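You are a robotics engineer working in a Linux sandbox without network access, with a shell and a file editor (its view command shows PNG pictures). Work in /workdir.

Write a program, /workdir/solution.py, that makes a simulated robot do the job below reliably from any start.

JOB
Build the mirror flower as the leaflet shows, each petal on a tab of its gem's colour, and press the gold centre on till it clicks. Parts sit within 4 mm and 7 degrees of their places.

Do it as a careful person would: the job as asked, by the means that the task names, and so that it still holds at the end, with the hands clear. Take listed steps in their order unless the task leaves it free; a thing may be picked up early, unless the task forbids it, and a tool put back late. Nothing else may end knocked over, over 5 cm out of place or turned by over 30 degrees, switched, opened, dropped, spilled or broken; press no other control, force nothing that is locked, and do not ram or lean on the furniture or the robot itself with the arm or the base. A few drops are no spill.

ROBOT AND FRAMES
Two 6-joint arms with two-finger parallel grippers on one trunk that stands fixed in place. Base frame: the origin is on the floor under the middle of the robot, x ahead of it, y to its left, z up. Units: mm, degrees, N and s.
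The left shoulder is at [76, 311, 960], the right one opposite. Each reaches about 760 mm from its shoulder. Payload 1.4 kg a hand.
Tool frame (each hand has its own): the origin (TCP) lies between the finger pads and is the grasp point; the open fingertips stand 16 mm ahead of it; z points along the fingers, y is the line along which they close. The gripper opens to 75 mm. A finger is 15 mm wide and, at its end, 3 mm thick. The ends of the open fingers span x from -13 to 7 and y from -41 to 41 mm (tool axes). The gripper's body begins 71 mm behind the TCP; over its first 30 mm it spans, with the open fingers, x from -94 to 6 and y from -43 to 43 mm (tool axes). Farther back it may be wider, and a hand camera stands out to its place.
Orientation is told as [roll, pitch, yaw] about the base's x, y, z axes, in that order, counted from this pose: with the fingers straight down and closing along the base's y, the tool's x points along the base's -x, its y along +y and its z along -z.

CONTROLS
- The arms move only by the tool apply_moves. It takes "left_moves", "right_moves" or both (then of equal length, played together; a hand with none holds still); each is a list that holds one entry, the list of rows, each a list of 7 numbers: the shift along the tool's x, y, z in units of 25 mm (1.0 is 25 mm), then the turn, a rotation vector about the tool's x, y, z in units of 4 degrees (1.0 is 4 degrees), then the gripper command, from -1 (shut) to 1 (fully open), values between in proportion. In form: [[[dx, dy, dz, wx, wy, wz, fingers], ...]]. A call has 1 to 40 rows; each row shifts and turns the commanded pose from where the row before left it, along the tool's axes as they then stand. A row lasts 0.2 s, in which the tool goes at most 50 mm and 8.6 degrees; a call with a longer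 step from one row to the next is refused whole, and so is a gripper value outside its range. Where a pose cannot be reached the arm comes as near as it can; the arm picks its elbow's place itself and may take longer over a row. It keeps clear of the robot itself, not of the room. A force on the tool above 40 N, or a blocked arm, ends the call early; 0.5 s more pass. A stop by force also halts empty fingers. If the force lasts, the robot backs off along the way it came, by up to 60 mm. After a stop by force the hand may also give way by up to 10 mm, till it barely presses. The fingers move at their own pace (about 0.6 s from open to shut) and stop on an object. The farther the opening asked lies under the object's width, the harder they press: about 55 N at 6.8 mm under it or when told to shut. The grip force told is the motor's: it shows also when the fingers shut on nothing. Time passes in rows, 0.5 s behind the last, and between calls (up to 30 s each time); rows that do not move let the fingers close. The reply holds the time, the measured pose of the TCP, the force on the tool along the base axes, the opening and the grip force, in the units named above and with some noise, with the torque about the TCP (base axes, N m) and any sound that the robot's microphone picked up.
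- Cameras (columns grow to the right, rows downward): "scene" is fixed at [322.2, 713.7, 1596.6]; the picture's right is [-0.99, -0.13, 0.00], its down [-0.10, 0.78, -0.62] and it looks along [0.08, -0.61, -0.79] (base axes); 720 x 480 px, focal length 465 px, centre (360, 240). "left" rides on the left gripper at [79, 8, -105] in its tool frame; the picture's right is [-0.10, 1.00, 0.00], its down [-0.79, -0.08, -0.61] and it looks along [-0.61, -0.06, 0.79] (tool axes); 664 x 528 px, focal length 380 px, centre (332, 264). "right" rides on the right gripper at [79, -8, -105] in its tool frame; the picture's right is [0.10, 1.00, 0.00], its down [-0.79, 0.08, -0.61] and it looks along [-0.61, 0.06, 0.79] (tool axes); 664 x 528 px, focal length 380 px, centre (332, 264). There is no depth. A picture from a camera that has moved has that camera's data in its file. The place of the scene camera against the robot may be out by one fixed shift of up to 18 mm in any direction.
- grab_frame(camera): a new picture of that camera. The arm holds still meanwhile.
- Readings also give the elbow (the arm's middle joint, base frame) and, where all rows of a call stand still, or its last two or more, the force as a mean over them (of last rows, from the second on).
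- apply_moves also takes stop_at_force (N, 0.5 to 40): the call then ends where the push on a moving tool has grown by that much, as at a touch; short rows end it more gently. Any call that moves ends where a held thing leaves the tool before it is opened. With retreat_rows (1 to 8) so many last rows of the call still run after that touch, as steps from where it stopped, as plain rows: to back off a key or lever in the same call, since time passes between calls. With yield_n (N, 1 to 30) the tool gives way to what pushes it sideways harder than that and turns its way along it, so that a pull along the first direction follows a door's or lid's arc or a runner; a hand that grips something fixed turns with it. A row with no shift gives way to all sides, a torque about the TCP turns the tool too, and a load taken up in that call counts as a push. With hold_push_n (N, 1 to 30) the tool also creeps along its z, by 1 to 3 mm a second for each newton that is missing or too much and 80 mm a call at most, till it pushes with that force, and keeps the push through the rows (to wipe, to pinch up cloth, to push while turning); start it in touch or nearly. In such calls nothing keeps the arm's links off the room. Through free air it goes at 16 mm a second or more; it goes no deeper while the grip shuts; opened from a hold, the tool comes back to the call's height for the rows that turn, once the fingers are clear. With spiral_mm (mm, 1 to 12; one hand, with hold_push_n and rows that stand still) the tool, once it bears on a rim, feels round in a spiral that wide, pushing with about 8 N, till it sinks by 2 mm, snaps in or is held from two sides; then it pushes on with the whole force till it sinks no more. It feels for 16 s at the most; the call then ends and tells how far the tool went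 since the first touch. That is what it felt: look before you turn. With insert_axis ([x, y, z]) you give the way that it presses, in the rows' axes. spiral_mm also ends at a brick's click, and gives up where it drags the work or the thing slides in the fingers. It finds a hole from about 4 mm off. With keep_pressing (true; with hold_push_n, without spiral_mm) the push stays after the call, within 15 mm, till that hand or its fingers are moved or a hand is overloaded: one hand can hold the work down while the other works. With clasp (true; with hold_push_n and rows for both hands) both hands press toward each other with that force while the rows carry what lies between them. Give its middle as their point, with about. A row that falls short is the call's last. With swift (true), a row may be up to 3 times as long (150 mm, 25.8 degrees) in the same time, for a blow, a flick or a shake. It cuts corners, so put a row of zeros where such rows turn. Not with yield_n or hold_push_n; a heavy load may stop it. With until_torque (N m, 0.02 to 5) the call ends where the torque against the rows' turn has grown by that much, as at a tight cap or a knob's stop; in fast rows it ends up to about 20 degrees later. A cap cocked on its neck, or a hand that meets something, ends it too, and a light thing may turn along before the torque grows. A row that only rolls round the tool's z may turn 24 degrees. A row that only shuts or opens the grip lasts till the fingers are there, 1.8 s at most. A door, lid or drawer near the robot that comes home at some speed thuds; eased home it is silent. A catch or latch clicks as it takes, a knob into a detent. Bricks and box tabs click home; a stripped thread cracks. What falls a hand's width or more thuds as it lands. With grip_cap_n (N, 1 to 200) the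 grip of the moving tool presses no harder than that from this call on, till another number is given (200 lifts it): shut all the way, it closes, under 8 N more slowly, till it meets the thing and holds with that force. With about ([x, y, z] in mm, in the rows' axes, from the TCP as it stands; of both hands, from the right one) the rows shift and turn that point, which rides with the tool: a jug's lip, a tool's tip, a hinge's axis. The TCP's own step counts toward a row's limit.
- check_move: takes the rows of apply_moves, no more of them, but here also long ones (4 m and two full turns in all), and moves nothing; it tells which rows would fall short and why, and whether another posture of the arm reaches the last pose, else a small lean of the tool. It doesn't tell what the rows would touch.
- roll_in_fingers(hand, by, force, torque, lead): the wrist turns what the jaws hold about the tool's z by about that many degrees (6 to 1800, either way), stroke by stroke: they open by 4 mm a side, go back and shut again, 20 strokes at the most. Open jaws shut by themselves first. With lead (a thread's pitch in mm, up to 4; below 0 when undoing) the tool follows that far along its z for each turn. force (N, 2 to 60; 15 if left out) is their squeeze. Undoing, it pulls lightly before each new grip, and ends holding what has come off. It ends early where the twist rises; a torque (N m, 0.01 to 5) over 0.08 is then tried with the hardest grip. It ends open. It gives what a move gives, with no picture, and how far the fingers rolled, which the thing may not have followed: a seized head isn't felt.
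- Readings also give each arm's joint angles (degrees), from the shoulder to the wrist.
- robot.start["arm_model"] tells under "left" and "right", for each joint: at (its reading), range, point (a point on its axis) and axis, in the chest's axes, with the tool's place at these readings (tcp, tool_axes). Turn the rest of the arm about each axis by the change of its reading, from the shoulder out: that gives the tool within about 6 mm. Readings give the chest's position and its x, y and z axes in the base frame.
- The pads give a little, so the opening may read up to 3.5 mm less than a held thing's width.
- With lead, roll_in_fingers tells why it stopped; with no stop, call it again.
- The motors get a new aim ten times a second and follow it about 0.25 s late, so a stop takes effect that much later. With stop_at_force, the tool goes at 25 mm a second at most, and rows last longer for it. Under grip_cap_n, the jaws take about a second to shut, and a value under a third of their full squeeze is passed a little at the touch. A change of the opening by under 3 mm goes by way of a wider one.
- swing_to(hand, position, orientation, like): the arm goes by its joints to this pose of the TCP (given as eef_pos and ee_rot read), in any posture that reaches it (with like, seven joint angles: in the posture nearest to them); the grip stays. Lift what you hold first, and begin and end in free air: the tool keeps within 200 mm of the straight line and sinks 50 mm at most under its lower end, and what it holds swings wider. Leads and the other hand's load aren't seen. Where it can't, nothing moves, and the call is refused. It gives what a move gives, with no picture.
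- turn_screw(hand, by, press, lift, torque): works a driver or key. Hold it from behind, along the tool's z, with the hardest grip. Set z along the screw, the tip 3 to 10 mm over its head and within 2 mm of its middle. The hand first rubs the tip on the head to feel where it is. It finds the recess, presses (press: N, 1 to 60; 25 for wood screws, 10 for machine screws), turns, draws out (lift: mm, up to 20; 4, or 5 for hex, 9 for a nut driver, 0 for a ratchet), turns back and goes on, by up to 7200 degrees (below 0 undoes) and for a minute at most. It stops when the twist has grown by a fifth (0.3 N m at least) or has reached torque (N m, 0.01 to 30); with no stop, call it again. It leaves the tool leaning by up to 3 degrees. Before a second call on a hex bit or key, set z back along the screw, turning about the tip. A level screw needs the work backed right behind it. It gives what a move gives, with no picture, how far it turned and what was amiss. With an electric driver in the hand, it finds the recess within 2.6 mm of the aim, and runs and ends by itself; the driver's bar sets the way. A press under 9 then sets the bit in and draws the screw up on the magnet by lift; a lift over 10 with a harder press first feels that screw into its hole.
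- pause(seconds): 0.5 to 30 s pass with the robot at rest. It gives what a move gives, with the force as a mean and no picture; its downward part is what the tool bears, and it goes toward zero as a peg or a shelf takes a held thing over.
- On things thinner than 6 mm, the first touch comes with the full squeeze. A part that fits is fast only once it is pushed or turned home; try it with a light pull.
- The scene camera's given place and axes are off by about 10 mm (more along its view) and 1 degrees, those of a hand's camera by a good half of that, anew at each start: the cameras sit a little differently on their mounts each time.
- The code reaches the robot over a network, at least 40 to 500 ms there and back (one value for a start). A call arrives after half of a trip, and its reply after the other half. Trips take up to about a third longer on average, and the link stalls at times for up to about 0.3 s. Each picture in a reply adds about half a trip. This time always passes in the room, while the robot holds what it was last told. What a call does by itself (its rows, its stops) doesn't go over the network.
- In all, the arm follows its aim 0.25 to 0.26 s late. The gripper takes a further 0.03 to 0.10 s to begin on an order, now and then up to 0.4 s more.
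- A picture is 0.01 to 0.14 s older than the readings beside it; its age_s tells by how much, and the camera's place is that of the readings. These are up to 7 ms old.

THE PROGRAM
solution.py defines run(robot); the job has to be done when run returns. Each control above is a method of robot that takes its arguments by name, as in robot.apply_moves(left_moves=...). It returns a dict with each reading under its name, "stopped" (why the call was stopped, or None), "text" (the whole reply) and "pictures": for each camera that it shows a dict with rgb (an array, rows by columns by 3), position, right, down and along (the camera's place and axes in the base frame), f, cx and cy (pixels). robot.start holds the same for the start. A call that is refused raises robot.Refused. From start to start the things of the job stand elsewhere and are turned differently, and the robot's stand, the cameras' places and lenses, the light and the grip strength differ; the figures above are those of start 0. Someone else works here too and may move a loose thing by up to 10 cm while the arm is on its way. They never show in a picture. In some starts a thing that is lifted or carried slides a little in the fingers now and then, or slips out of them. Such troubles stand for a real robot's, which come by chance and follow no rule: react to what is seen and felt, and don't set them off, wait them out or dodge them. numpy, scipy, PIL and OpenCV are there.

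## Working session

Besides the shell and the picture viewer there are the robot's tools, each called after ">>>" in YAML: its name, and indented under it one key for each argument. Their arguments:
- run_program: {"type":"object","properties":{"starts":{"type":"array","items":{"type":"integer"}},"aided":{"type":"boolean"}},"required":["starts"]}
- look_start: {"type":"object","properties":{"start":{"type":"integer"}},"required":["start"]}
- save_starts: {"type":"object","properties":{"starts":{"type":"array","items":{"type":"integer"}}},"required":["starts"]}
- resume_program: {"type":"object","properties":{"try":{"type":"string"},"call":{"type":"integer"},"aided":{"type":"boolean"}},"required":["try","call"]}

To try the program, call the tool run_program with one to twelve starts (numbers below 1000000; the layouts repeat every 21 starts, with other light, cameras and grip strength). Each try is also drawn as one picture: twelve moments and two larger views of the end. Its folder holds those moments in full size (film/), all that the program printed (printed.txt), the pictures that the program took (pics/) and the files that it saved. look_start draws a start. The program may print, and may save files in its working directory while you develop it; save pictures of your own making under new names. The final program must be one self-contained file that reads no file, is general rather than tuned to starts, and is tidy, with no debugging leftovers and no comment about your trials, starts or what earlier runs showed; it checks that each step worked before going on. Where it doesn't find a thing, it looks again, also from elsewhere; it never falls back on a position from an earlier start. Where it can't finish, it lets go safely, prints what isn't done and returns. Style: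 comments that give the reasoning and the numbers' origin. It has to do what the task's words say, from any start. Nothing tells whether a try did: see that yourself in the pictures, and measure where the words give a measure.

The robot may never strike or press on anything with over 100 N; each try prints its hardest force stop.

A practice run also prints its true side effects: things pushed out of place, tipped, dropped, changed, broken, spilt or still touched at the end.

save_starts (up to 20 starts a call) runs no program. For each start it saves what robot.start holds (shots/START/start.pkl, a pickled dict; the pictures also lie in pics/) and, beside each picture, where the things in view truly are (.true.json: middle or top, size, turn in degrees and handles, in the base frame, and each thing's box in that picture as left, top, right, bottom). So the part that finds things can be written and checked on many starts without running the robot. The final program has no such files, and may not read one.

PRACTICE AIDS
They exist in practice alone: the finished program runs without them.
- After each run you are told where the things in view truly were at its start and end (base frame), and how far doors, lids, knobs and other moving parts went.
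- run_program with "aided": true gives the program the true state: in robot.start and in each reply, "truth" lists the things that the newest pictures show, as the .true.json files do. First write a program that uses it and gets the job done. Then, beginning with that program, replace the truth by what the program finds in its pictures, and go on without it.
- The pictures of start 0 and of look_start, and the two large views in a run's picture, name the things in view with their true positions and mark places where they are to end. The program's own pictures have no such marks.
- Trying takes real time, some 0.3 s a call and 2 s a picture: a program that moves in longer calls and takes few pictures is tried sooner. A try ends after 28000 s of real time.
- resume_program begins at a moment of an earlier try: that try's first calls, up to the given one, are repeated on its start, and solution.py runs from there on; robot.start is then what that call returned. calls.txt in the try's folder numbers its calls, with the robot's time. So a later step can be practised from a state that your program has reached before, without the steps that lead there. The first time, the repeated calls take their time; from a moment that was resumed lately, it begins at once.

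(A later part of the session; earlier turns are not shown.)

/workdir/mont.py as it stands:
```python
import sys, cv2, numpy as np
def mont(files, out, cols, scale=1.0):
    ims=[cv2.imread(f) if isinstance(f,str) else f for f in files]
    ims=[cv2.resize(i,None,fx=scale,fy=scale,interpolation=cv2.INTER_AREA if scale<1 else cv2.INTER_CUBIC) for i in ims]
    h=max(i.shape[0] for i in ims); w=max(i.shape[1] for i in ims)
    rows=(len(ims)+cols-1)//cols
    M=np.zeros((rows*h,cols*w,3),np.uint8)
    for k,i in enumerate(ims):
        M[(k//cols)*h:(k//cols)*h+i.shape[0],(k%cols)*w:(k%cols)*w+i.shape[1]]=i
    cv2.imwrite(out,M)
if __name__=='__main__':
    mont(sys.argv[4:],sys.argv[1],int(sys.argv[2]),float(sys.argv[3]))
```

View /workdir/v/a.png

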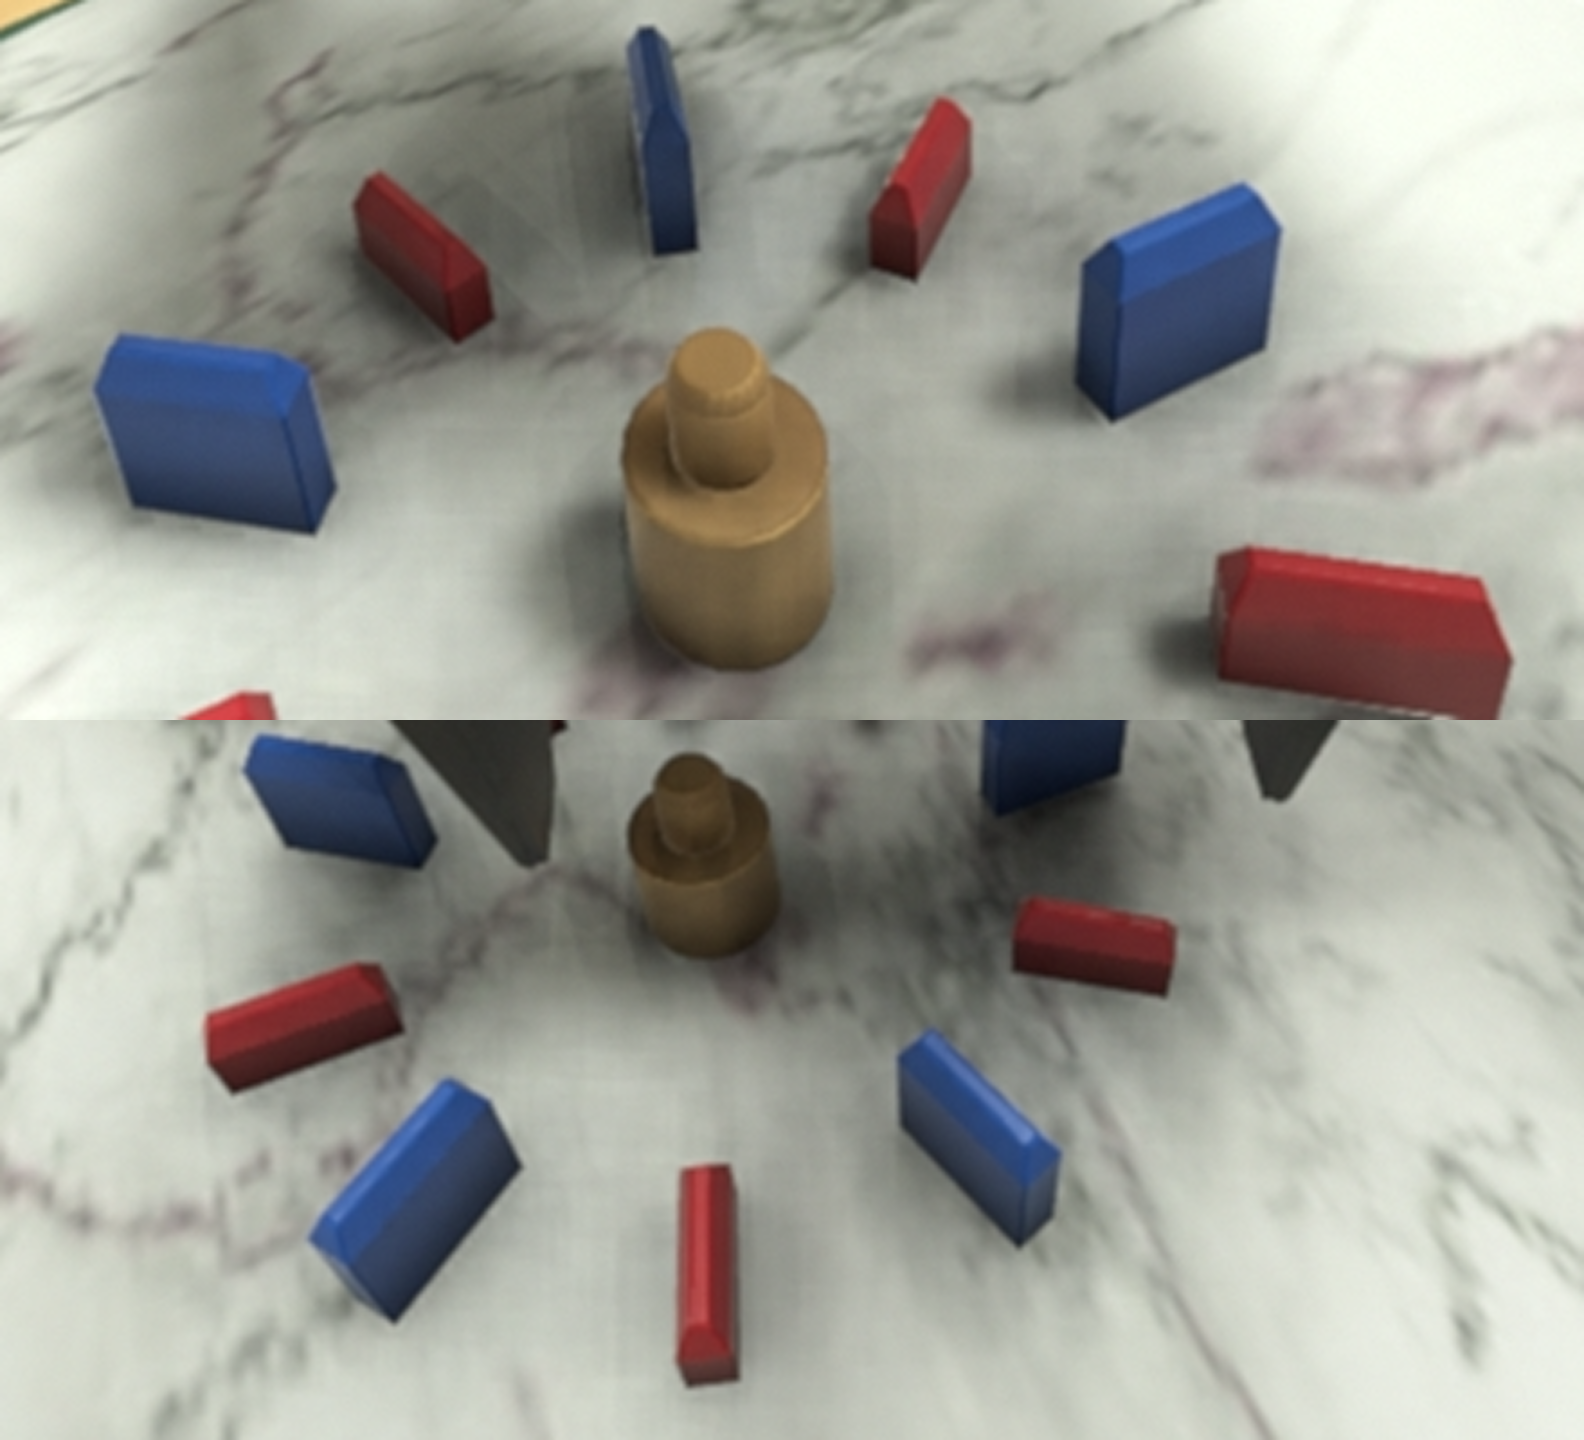

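View /workdir/v/b.png

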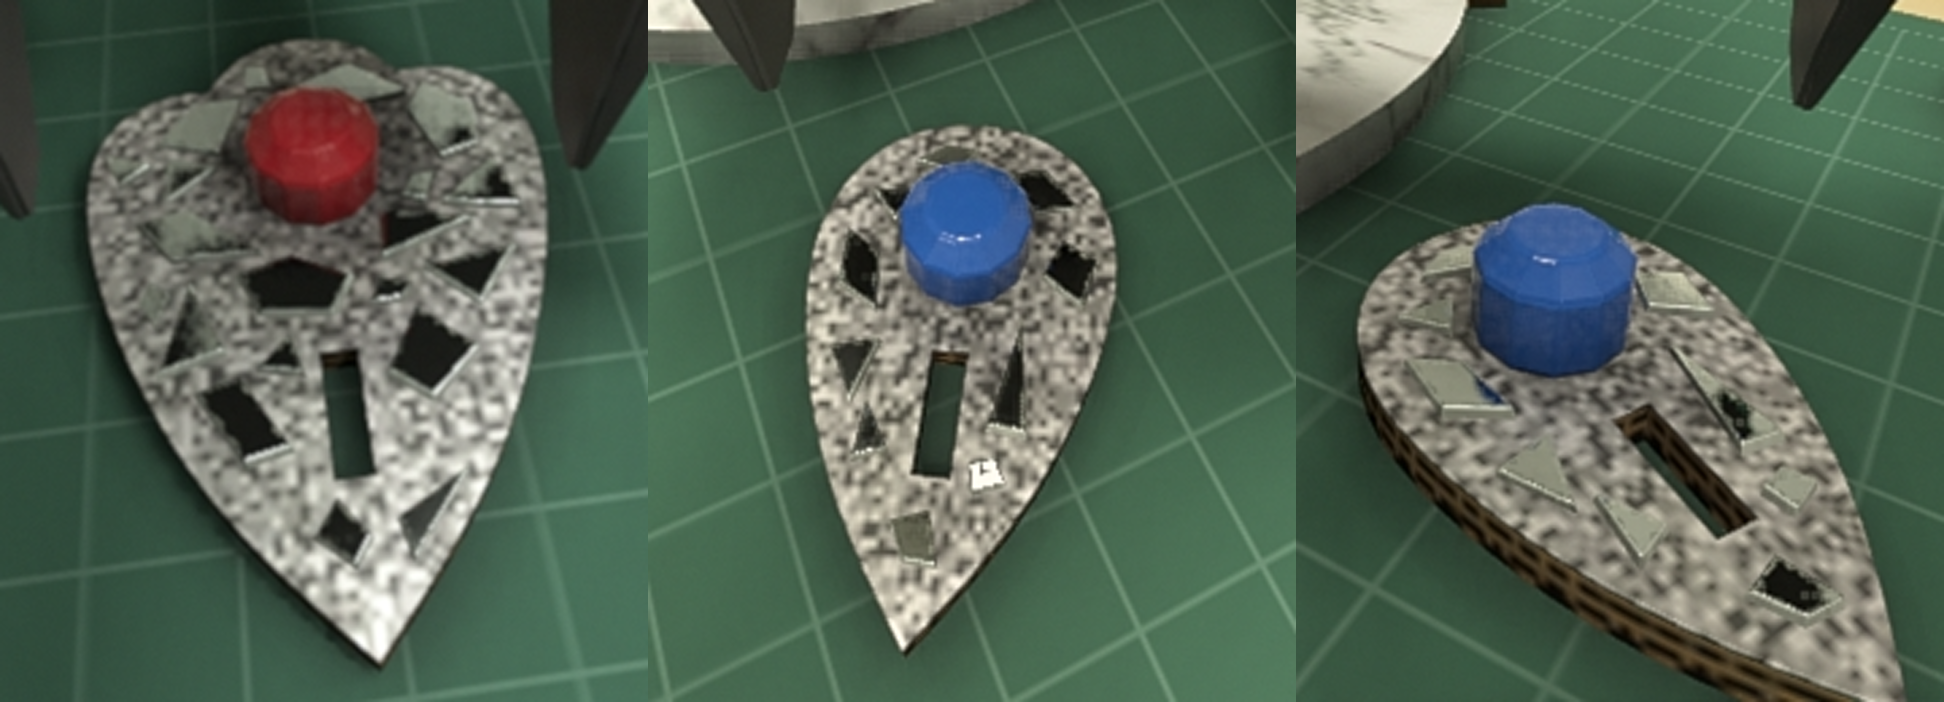

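```bash
cd /workdir; cat > vis0.py <<'E'
import numpy as np, cv2, pickle
from scipy.spatial.transform import Rotation as Rot
def pose(R=np.eye(3),p=(0,0,0)):
    T=np.eye(4);T[:3,:3]=R;T[:3,3]=p;return T
def inv(T): return pose(T[:3,:3].T,-T[:3,:3].T@T[:3,3])
def app(T,P): return np.asarray(P)@T[:3,:3].T+T[:3,3]
def twist(v): return pose(Rot.from_rotvec(v[:3]).as_matrix(),v[3:6])
def rz(d): return Rot.from_euler('z',d,degrees=True).as_matrix()
def campose(c):
    return pose(Rot.from_matrix(np.array([c['right'],c['down'],c['along']]).T).as_matrix(),c['position'])
class View:
    def __init__(s,c):
        s.rgb=c['rgb'];s.img=c['rgb'].astype(np.float32);s.f=c['f'];s.c=np.array([c['cx']-.5,c['cy']-.5]);s.T=campose(c)
        s.h,s.w=s.img.shape[:2]
    def proj(s,P): return P[...,:2]/np.maximum(P[...,2:],1e-3)*s.f+s.c
    def rays(s,uv): return np.concatenate([(np.asarray(uv)-s.c)/s.f,np.ones(np.shape(uv)[:-1]+(1,))],-1)
def samp(img,uv):
    sh=uv.shape[:-1];m=uv.reshape(sh[0],-1,2).astype(np.float32)
    return cv2.remap(img,m,None,cv2.INTER_LINEAR,borderMode=cv2.BORDER_REPLICATE).reshape(sh+img.shape[2:])
def search(feat,uv,n,reach,half=1):
    s=np.arange(-reach-3,reach+3.01,.5);t=np.arange(-half,half+1)
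    tg=n[:,::-1]*[1,-1]
    P=samp(feat,uv[:,None,None]+s[None,:,None,None]*n[:,None,None]+t[None,None,:,None]*tg[:,None,None]).mean(2)
    x=np.arange(-5,6)*.5;k=-x*np.exp(-x*x/2);k/=k[:5].sum()
    S=np.lib.stride_tricks.sliding_window_view(P,11,axis=1)@k
    ss=s[5:-5]
    i=np.argmax((S*np.exp(-.3*(ss/reach)**2))[:,1:-1],1)+1;r=np.arange(len(i))
    a,b,c=S[r,i-1],S[r,i],S[r,i+1]
    d=np.clip(.5*(a-c)/np.minimum(a-2*b+c,-1e-6),-1,1)
    return ss[i]+.5*d,np.where((b>=a)&(b>=c),b,0)
def loop_samples(uv,spacing=3,corner=1.5):
    """indices a,b and fraction t along closed polygon, outward normals"""
    d=np.roll(uv,-1,0)-uv;l=np.maximum(np.linalg.norm(d,axis=1),1e-9);cum=np.r_[0,np.cumsum(l)]
    N=int(min(cum[-1]/spacing,600));s=(np.arange(N)+.5)*cum[-1]/max(N,1)
    a=np.searchsorted(cum,s)-1;t=(s-cum[a])/l[a]
    u=d/l[:,None];sharp=(u*np.roll(u,1,0)).sum(1)<.85
    ok=~(sharp[a]&(t*l[a]<corner))&~(np.roll(sharp,-1)[a]&((1-t)*l[a]<corner))
    sg=np.sign((uv[:,0]*d[:,1]-uv[:,1]*d[:,0]).sum())
    n=u[a][:,::-1]*[sg,-sg]
    return a[ok],(a[ok]+1)%len(uv),t[ok],n[ok]
def ring(r,z,n=24,ph=0):
    a=np.arange(n)*2*np.pi/n+ph;return np.c_[r*np.cos(a),r*np.sin(a),np.full(n,z)]
def tab(k,r,l,w,h,roof,cl,cw):
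    V=[[r+sx*(l/2-c*cl),sy*(w/2-c*cw),z] for z,c in((0,0),(h-roof,0),(h,1)) for sx in(-1,1) for sy in(-1,1)]
    return np.array(V)@rz(36*k).T
E
cat > ba_disc.py <<'E'
from vis0 import *
from scipy.optimize import least_squares
from mont import mont
np.set_printoptions(precision=2,suppress=True,linewidth=200)
L=pickle.load(open('runs/004_start0/log.pkl','rb'))
ids=[9,11,13,15,17,73,77]
V=[View(L[i]['o']['pictures'][L[i]['side']]) for i in ids]
mx={s:np.max([l['o']['pictures'][s]['rgb'].max(2) for l in L if s in l['o']['pictures']],0) for s in['left','right']}
g=np.array([42,16,4,8,3,1.4,1.4, 42,16,4,14,3,1.4,1.4, 7,14,3.3,24,.5])
def bodies(g):
    B=[(tab(k,*g[7*(k%2):7*(k%2)+7]),'rb'[k%2]) for k in range(10)]
    B.append((np.r_[ring(g[14],0),ring(g[14],g[15]-.3)],'p'))
    B.append((np.r_[ring(g[16],g[15]),ring(g[16],g[17]-g[18]),ring(g[16]-g[18],g[17])],'p'))
    B.append((ring(130,0,128),'w'))
    return B
W={'r':[1,-.5,-.5],'b':[-.5,-.5,1],'p':[1,0,-1],'w':[.7,0,.3]}
Ts=[inv(v.T)@pose(p=[467,0,758]) for v in V]
def draw(v,T,g):
    im=cv2.resize(v.rgb[...,::-1],None,fx=2,fy=2,interpolation=cv2.INTER_CUBIC)
    for X,k in bodies(g):
        P=app(T,X);P=P[P[:,2]>10];uv=v.proj(P)
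        cv2.polylines(im,[np.int32(cv2.convexHull(np.float32(uv*2+.5))*16)],True,(0,255,255),1,cv2.LINE_AA,4)
    return im
if __name__=='__main__':
  # start from blob centres
  for j,v in enumerate(V):
    im=v.img;r=(im[...,0]>1.9*im[...,1])&(im[...,0]>40);b=(im[...,2]>1.35*im[...,1])&(im[...,2]>40)
    C=[]
    for m in(r,b):
        n,lab,st,ce=cv2.connectedComponentsWithStats(m.astype(np.uint8));C.append(ce[1:][st[1:,4]>60])
    B=bodies(g);M=np.array([x.mean(0) for x,_ in B[:10]]);best=None
    T=Ts[j];uv0=v.proj(app(T,M))
    for dx in range(-60,61,3):
      for dy in range(-60,61,3):
        sc=sum(np.exp(-np.min(np.sum((C[k%2]-uv0[k]-[dx,dy])**2,1))/300) for k in range(10))
        if best is None or sc>best[0]: best=(sc,dx,dy)
    pr=[(k,C[k%2][np.argmin(np.sum((C[k%2]-uv0[k]-best[1:])**2,1))]) for k in range(10)]
    pr=[(k,c) for k,c in pr if np.linalg.norm(c-uv0[k]-best[1:])<22]
    r=least_squares(lambda x:np.r_[(v.proj(app(T@twist(x),M[[k for k,_ in pr]]))-[c for _,c in pr]).ravel()/3,x[:3]/.04,x[3:]/10],np.zeros(6),loss='soft_l1')
    Ts[j]=T@twist(r.x);print(j,best,len(pr),r.x)
  for it,reach in enumerate([14,10,8,6,4,3,3,2,2,2]):
    obs=[]
    for j,v in enumerate(V):
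        fm=cv2.dilate((mx[L[ids[j]]['side']]<90).astype(np.uint8),np.ones((9,9)))
        B=bodies(g);lab=np.zeros((v.h,v.w),np.uint8);H=[]
        for X,k in B:
            uv=v.proj(app(Ts[j],X));h=np.arange(len(X)) if k=='w' else cv2.convexHull(np.float32(uv),returnPoints=False)[:,0];H.append((uv,h))
            if k!='w':
                m=np.zeros_like(lab);cv2.fillPoly(m,[np.int32(np.clip(uv[h],-1e4,1e4))],1);lab+=cv2.dilate(m,np.ones((5,5)))
        for bi,((X,k),(uv,h)) in enumerate(zip(B,H)):
            if k=='w': a=np.arange(128);b=(a+1)%128;t=np.zeros(128);d=np.roll(uv,-1,0)-np.roll(uv,1,0);n=d[:,::-1]*[1,-1]/np.linalg.norm(d,axis=1)[:,None];n*=np.sign((n*(uv-v.proj(app(Ts[j],X*.99)))).sum(1))[:,None]
            else: a,b,t,n=loop_samples(uv[h]);a=h[a];b=h[b]
            if not len(a): continue
            P=app(Ts[j],X[a]+(X[b]-X[a])*t[:,None]);p=v.proj(P)
            ok=(P[:,2]>20)&(p>4).all(1)&(p<[v.w-5,v.h-5]).all(1);q=np.clip(p,0,[v.w-1,v.h-1]).astype(int)
            ok&=(fm[q[:,1],q[:,0]]==0)&(lab[q[:,1],q[:,0]]<=(k!='w'))
            if not ok.any(): continue
            a,b,t,n,p=a[ok],b[ok],t[ok],n[ok],p[ok]
            d,s=search(v.img@np.float32(W[k]),p,n,reach*(2 if k=='w' and it<3 else 1))
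            ok=s>12
            obs.append((j,bi,a[ok],b[ok],t[ok],n[ok],(p+n*d[:,None])[ok]))
    free=it>=2
    def res(x):
        gg=x[:len(g)] if free else g;B=bodies(gg);TT=[T@twist(x[len(g)+6*j:][:6]) for j,T in enumerate(Ts)]
        return np.concatenate([((V[j].proj(app(TT[j],B[bi][0][a]+(B[bi][0][b]-B[bi][0][a])*t[:,None]))-p)*n).sum(1) for j,bi,a,b,t,n,p in obs]+[(x[:len(g)]-g)*.1])
    r=least_squares(res,np.r_[g,np.zeros(6*len(V))],loss='cauchy',f_scale=reach/5,x_scale='jac',max_nfev=25)
    if free:g=r.x[:len(g)]
    Ts=[T@twist(r.x[len(g)+6*j:][:6]) for j,T in enumerate(Ts)]
    print(reach,len(r.fun),np.median(abs(r.fun)),g)
  for v,T in zip(V,Ts):
    D=v.T@T;print(D[:3,3],Rot.from_matrix(D[:3,:3]).as_rotvec(degrees=True))
  mont([draw(v,T,g)[:700] for v,T in zip(V,Ts)][1:5],'v/a.png',2,.75)
E
time python3 ba_disc.py
```

```text
0 (np.float64(4.742282075415609), 3, 36) 5 [-0.01  0.01  0.    1.73 -1.89 14.42]
1 (np.float64(5.052934340386154), 3, 33) 6 [-0.03  0.01  0.02  2.02 -2.31 10.52]
2 (np.float64(9.028498747583331), 3, 12) 10 [-0.02 -0.    0.03 -0.02  2.97 12.53]
3 (np.float64(8.419334221076117), 12, 30) 9 [-0.02  0.01  0.02  1.66 -4.85 13.46]
4 (np.float64(7.921331152805424), 6, 15) 10 [-0.03 -0.01  0.04 -5.84  2.84 14.29]
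5 (np.float64(9.495042815924219), -3, 0) 10 [ 0.03  0.03 -0.01  0.48 -3.91  1.76]
6 (np.float64(6.572680133350243), -15, 0) 7 [ -0.02   0.02   0.01  -0.43 -14.65   2.67]
14 2229 1.1907682835419722 [42.  16.   4.   8.   3.   1.4  1.4 42.  16.   4.  14.   3.   1.4  1.4  7.  14.   3.3 24.   0.5]
10 2190 1.05330839024182 [42.  16.   4.   8.   3.   1.4  1.4 42.  16.   4.  14.   3.   1.4  1.4  7.  14.   3.3 24.   0.5]
8 2118 0.41381266913782383 [  43.92   16.8     4.05    9.35    2.59    1.24    0.8    43.86   17.16    4.36   17.21    3.92    1.59    1.73    7.55   14.11    2.86 -522.48 -516.29]
6 1136 0.16666983981227207 [  44.96   17.06    4.54   10.12    3.11    1.23    1.34   45.02   17.7     4.51   17.52    3.5     1.69    1.49    7.6    14.75    7.24 -524.43 -513.97]
4 1088 0.13340480767984492 [  44.98   17.15    4.51   10.41    3.36    1.38    1.52   45.06   17.73    4.49   17.45    3.41    1.67    1.41    7.6    14.75    7.03 -524.4  -513.76]
3 1064 0.125598576088678 [  44.97   17.15    4.53   10.37    3.36    1.36    1.5    45.04   17.73    4.51   17.41    3.37    1.63    1.37    7.6    14.75    6.81 -524.11 -513.54]
3 1066 0.12417505096949154 [  44.99   17.14    4.53   10.4     3.38    1.42    1.52   45.04   17.76    4.5    17.42    3.35    1.64    1.37    7.6    14.75    6.79 -523.7  -513.52]
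2 982 0.10806641427983302 [  45.01   17.16    4.58   10.41    3.41    1.44    1.53   45.04   17.77    4.49   17.46    3.41    1.66    1.37    7.6    14.75    6.27 -524.09 -513.  ]
2 1004 0.10657258016514293 [  44.96   17.04    4.59   10.39    3.38    1.29    1.52   45.05   17.72    4.49   17.41    3.39    1.62    1.33    7.6    14.75    6.27 -524.09 -513.  ]
2 1011 0.1100016606632026 [  45.01   17.14    4.58   10.38    3.38    1.38    1.5    45.02   17.76    4.49   17.44    3.41    1.62    1.36    7.6    14.75    6.27 -524.09 -513.  ]
[473.26  -6.15 763.72] [-3.18 -0.35  0.31]
[472.48  -5.11 762.86] [-3.17 -0.34  0.53]
[472.3   -2.75 760.93] [-2.8  -0.2   1.04]
[467.7  -12.73 761.59] [-2.9   0.55  0.77]
[469.27   4.48 763.36] [-1.9  -1.21  2.12]
[471.89   1.89 755.13] [ 0.21  1.97 -0.82]
[476.25  -0.27 756.37] [ 0.61  1.61 -1.25]
real	0m31.987s
user	0m42.705s
sys	0m0.368s
```

View /workdir/v/a.png

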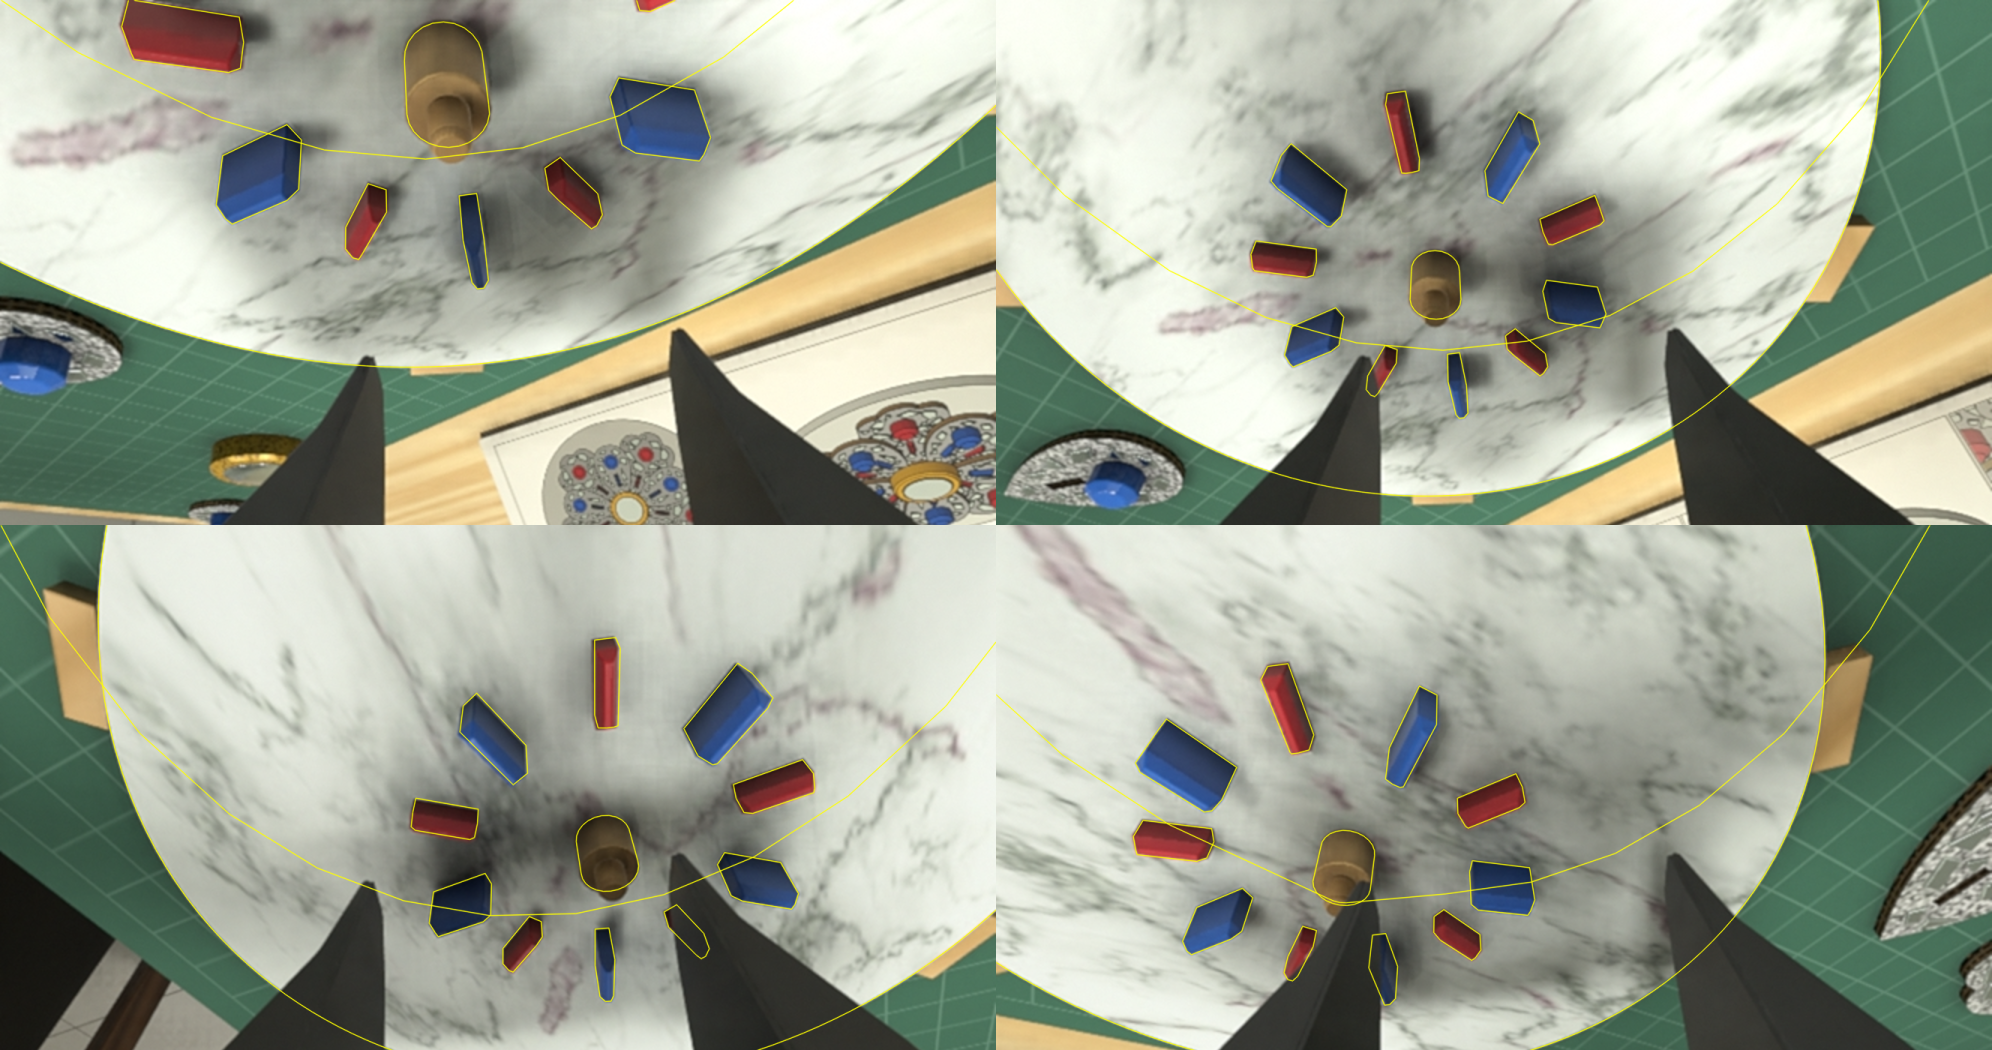

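```bash
cd /workdir; sed -i 's/^g=np.array(.*/g=np.array([45,17.2,4.5,10.4,3.4,1.4,1.4, 45,17.6,4.5,17.4,3.4,1.4,1.4, 7.5,15,3.5,24,.7,0,0])/; s/\[(x\[:len(g)\]-g)\*.1\]/[(x[:len(g)]-g)*1]/; s/\]))-p)\*n).sum(1) for/]))-p)*n).sum(1)+gg[19+(bi==12)] for/; s/\[14,10,8,6,4,3,3,2,2,2\]/[14,10,6,4,3,2,2]/' ba_disc.py; echo "  pickle.dump((ids,Ts,g),open('disc_fit.pkl','wb'))" >> ba_disc.py; python3 ba_disc.py | tail -9
cat > ortho.py <<'E'
from vis0 import *
from mont import mont
def ortho(v,T,x0,x1,y0,y1,res,z=0):
    xs=np.arange(x0,x1,res)+res/2;ys=np.arange(y0,y1,res)+res/2
    X,Y=np.meshgrid(xs,ys);P=np.stack([X,Y,np.full_like(X,z)],-1)
    return samp(v.img,v.proj(app(T,P)))
if __name__=='__main__':
    L=pickle.load(open('runs/004_start0/log.pkl','rb'))
    ids,Ts,g=pickle.load(open('disc_fit.pkl','rb'))
    v=View(L[73]['o']['pictures']['right'])
    o=ortho(v,Ts[5],-150,50,-300,-120,.2,-10)
    o=o[...,::-1].clip(0,255).astype(np.uint8).copy()
    for x in range(0,1000,100): cv2.line(o,(x,0),(x,900),(0,255,255),1);cv2.line(o,(0,x),(1000,x),(0,255,255),1)
    cv2.imwrite('v/a.png',o)
E
python3 ortho.py
```

```text
2 1433 0.0880971473248271 [44.94 17.86  4.93 10.89  3.61  1.72  1.67 44.95 18.    5.04 17.89  3.51  1.72  1.61  8.02 14.87  3.76 24.13  1.21 -0.61 -0.37]
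2 1500 0.08351824105914907 [44.93 17.89  4.96 10.88  3.66  1.73  1.69 44.95 18.    5.05 17.87  3.52  1.71  1.61  8.01 14.86  3.79 24.11  1.26 -0.61 -0.4 ]
[473.06  -6.05 763.86] [-3.24 -0.46  0.37]
[472.41  -5.05 762.83] [-3.27 -0.48  0.53]
[472.07  -2.73 761.25] [-2.78 -0.28  1.28]
[467.5  -12.73 761.82] [-2.9   0.49  1.14]
[469.08   4.54 763.52] [-1.89 -1.3   2.03]
[471.33   1.03 755.63] [ 0.29  1.78 -1.08]
[476.08  -0.62 756.42] [ 0.65  1.43 -1.34]
```

View /workdir/v/a.png

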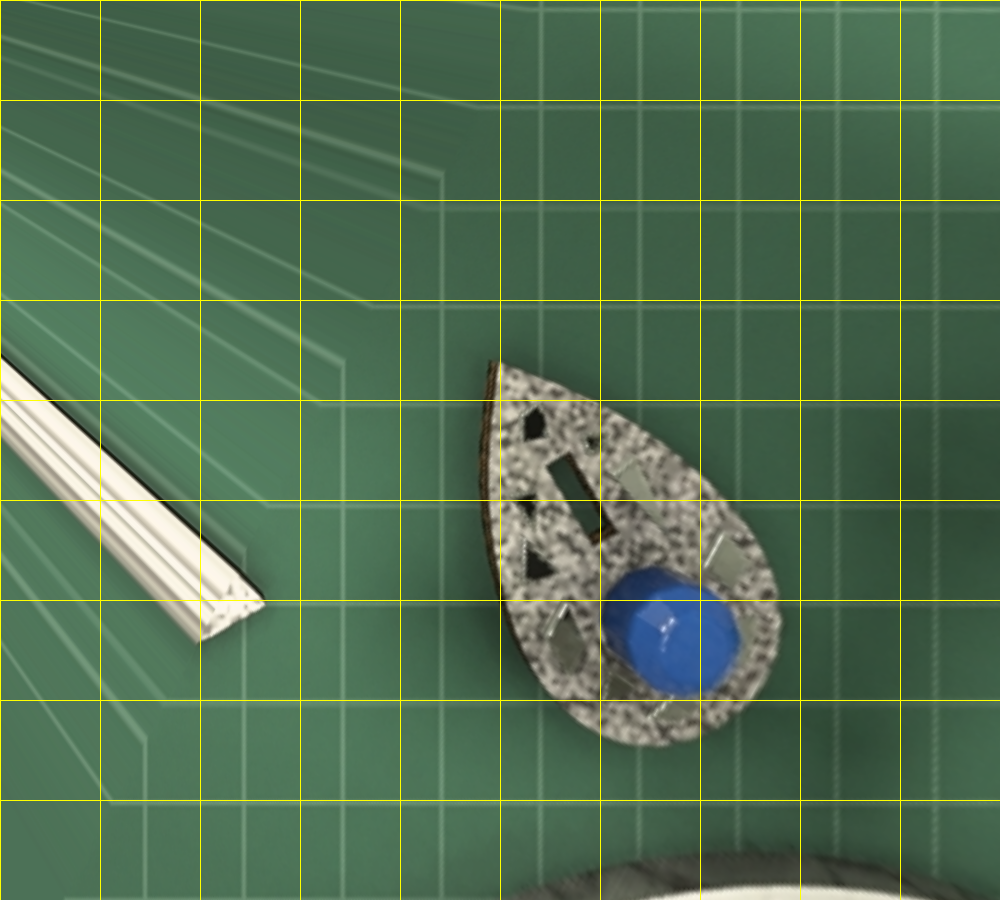

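```bash
cd /workdir; cat >> vis0.py <<'E'
LIN=((np.arange(256)/255.)**2.2).astype(np.float32)
def lin(v): return LIN[v.rgb]
E
cat > grid.py <<'E'
from vis0 import *
from ortho import ortho
from scipy.optimize import least_squares
def grid_obs(v,T,pitch,x0,y0,reach,fm):
    # T: cam<-mat frame (z=0 on the mat)
    out=[]
    g=cv2.GaussianBlur(v.img[...,1],(0,0),.8)
    im=v.img;green=((im[...,1]>1.08*im[...,0])&(im[...,1]>1.05*im[...,2])&(im[...,0]<160)).astype(np.uint8);green=cv2.erode(green,np.ones((9,9)))&(fm==0)
    for ax in(0,1):
        I,J=np.meshgrid(np.arange(-25,26),np.arange(-25,26,.25)+.125);I=I.ravel();J=J.ravel()
        k=abs(J%1-.5)<.3;I=I[k];J=J[k]
        G=np.c_[I,J] if ax==0 else np.c_[J,I]
        X=np.c_[G*pitch+[x0,y0],np.zeros(len(G))];P=app(T,X);p=v.proj(P)
        ok=(P[:,2]>20)&(np.linalg.norm(P,axis=1)<260)&(p>6).all(1)&(p<[v.w-7,v.h-7]).all(1)
        G,X,p=G[ok],X[ok],p[ok];q=p.astype(int);ok=green[q[:,1],q[:,0]]>0;G,X,p=G[ok],X[ok],p[ok]
        d=v.proj(app(T,X+([0,1,0] if ax==0 else[1,0,0])))-p;d/=np.linalg.norm(d,axis=1)[:,None];n=d[:,::-1]*[1,-1]
        s=np.arange(-reach-3,reach+3.1,.5)
        Pr=samp(g,p[:,None,None]+s[None,:,None,None]*n[:,None,None]+np.arange(-2,3)[None,None,:,None]*d[:,None,None]).mean(2)
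        S=Pr[:,5:-5]*2-Pr[:,:-10]-Pr[:,10:];i=np.argmax(S[:,1:-1],1)+1;r=np.arange(len(i));a,b,c=S[r,i-1],S[r,i],S[r,i+1]
        o=s[5:-5][i]+.5*np.clip(.5*(a-c)/np.minimum(a-2*b+c,-1e-6),-1,1);ok=b>8
        out.append((G[ok],n[ok],(p+n*o[:,None])[ok]))
    return [np.concatenate(x) for x in zip(*out)]
if __name__=='__main__':
    np.set_printoptions(precision=3,suppress=True,linewidth=200)
    L=pickle.load(open('runs/004_start0/log.pkl','rb'))
    mx={s:np.max([l['o']['pictures'][s]['rgb'].max(2) for l in L if s in l['o']['pictures']],0) for s in['left','right']}
    ids,Ts,g=pickle.load(open('disc_fit.pkl','rb'))
    for j in [2,5,6]:
        s=L[ids[j]]['side'];v=View(L[ids[j]]['o']['pictures'][s]);fm=cv2.dilate((mx[s]<90).astype(np.uint8),np.ones((9,9)))
        T=Ts[j]@pose(p=[0,0,-10]);x=np.array([19.8,19.8,-2,0,0,0,0,0.])
        for reach in[6,4,2,2]:
            TT=T@twist(np.r_[x[5:],0,0,x[4]]);G,n,p=grid_obs(v,TT,x[:2],x[2],x[3],reach,fm)
            r=least_squares(lambda x:np.r_[((v.proj(app(T@twist(np.r_[x[5:],0,0,x[4]]),np.c_[G*x[:2]+x[2:4],np.zeros(len(G))]))-p)*n).sum(1),x[4]*10],x,loss='cauchy',f_scale=reach/4);x=r.x
        print(len(G),np.median(abs(r.fun)),x[:5],np.degrees(x[5:]))
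E
python3 grid.py
```

```text
31 0.08027572917581466 [19.575 19.714 -2.368  1.609  0.   ] [-0.353 -0.603 -0.378]
282 0.05666629481319259 [19.729 19.81  -2.65  -0.957 -0.   ] [-0.077 -0.015  0.032]
210 0.07519058353863618 [19.646 19.732 -3.109 -1.802 -0.   ] [-0.111 -0.011 -0.003]
```

```bash
cd /workdir; cat > gridfit.py <<'E'
from grid import *
from mont import mont
np.set_printoptions(precision=2,suppress=True,linewidth=200)
L=pickle.load(open('runs/004_start0/log.pkl','rb'))
mx={s:np.max([l['o']['pictures'][s]['rgb'].max(2) for l in L if s in l['o']['pictures']],0) for s in['left','right']}
ids,Ts,g=pickle.load(open('disc_fit.pkl','rb'))
D=pose(p=[467,0,758]);M=pose(p=[467,0,748]);pitch=np.array([19.72,19.80]);o=np.array([-2.7,-1.0])
res={}
for i in[19,21,23,67,69,73,75,77,79,81]:
    s=L[i]['side'];v=View(L[i]['o']['pictures'][s]);fm=cv2.dilate((mx[s]<90).astype(np.uint8),np.ones((9,9)))
    j=2 if s=='left' else 5
    E=inv(View(L[ids[j]]['o']['pictures'][s]).T)@D@inv(Ts[j])
    best=None
    for dx in(-7,0,7):
     for dy in(-7,0,7):
      for dz in(-4,0,4):
        C=pose(p=[dx,dy,dz])@v.T@E
        for reach in[14,9,5,3,2]:
            G,n,p=grid_obs(v,inv(C)@M,pitch,*o,reach,fm)
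            if len(G)<10: break
            r=least_squares(lambda x:np.r_[((v.proj(app(inv(C@twist(x))@M,np.c_[G*pitch+o,np.zeros(len(G))]))-p)*n).sum(1),x[:3]*20,x[3:]*.05],np.zeros(6),loss='cauchy',f_scale=reach/4,max_nfev=10,x_scale='jac');C=C@twist(r.x)
        sc=(abs(r.fun)<.3).sum()
        if best is None or sc>best[0]: best=(sc,len(G),C)
    C=best[2];res[i]=C;dE=inv(v.T)@C
    print(i,best[:2],C[:3,3]-v.T[:3,3],Rot.from_matrix(C[:3,:3]@v.T[:3,:3].T).as_rotvec(degrees=True))
pickle.dump(res,open('gridfit.pkl','wb'))
ims=[]
for i,(x,y,yaw) in [(19,(380,283,-90)),(21,(380,283,-90)),(23,(380,283,-90)),(69,(380,283,-90)),(73,(436,-193,-31)),(75,(436,-193,-31))]:
    v=View(L[i]['o']['pictures'][L[i]['side']])
    im=ortho(v,inv(res[i])@pose(rz(yaw+90),[x,y,754]),-60,60,-45,45,.2)[...,::-1].clip(0,255).astype(np.uint8).copy()
    for k in range(0,600,50): cv2.line(im,(k,0),(k,450),(0,255,255),1);cv2.line(im,(0,k+25),(600,k+25),(0,255,255),1)
    ims.append(im)
mont(ims,'v/a.png',3)
E
time python3 gridfit.py
```

```text
19 (np.int64(224), 252) [-18.5   -9.88   1.66] [ 1.47  1.54 -1.34]
21 (np.int64(292), 333) [-17.34 -10.4    2.71] [ 1.16  1.25 -1.86]
23 (np.int64(237), 280) [-1.29 -8.68  3.67] [ 1.45  2.41 -1.36]
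67 (np.int64(261), 301) [-2.72 -7.87  0.19] [ 1.62  2.41 -0.57]
69 (np.int64(193), 222) [-1.63 -1.64  3.47] [ 2.01  0.54 -0.95]
73 (np.int64(245), 282) [-5.02 -2.47 -0.4 ] [-0.21 -1.77  1.05]
75 (np.int64(234), 273) [-2.54 -1.24  0.84] [-0.02 -1.79  0.69]
77 (np.int64(170), 210) [-25.64 -21.34   0.86] [-0.54 -1.43  1.34]
79 (np.int64(129), 149) [-25.13 -19.57  -0.82] [-0.36 -2.28  1.08]
81 (np.int64(141), 172) [ -8.31 -19.97  -0.37] [-0.81 -1.09  0.96]
real	1m1.119s
user	0m57.561s
sys	0m0.331s
```

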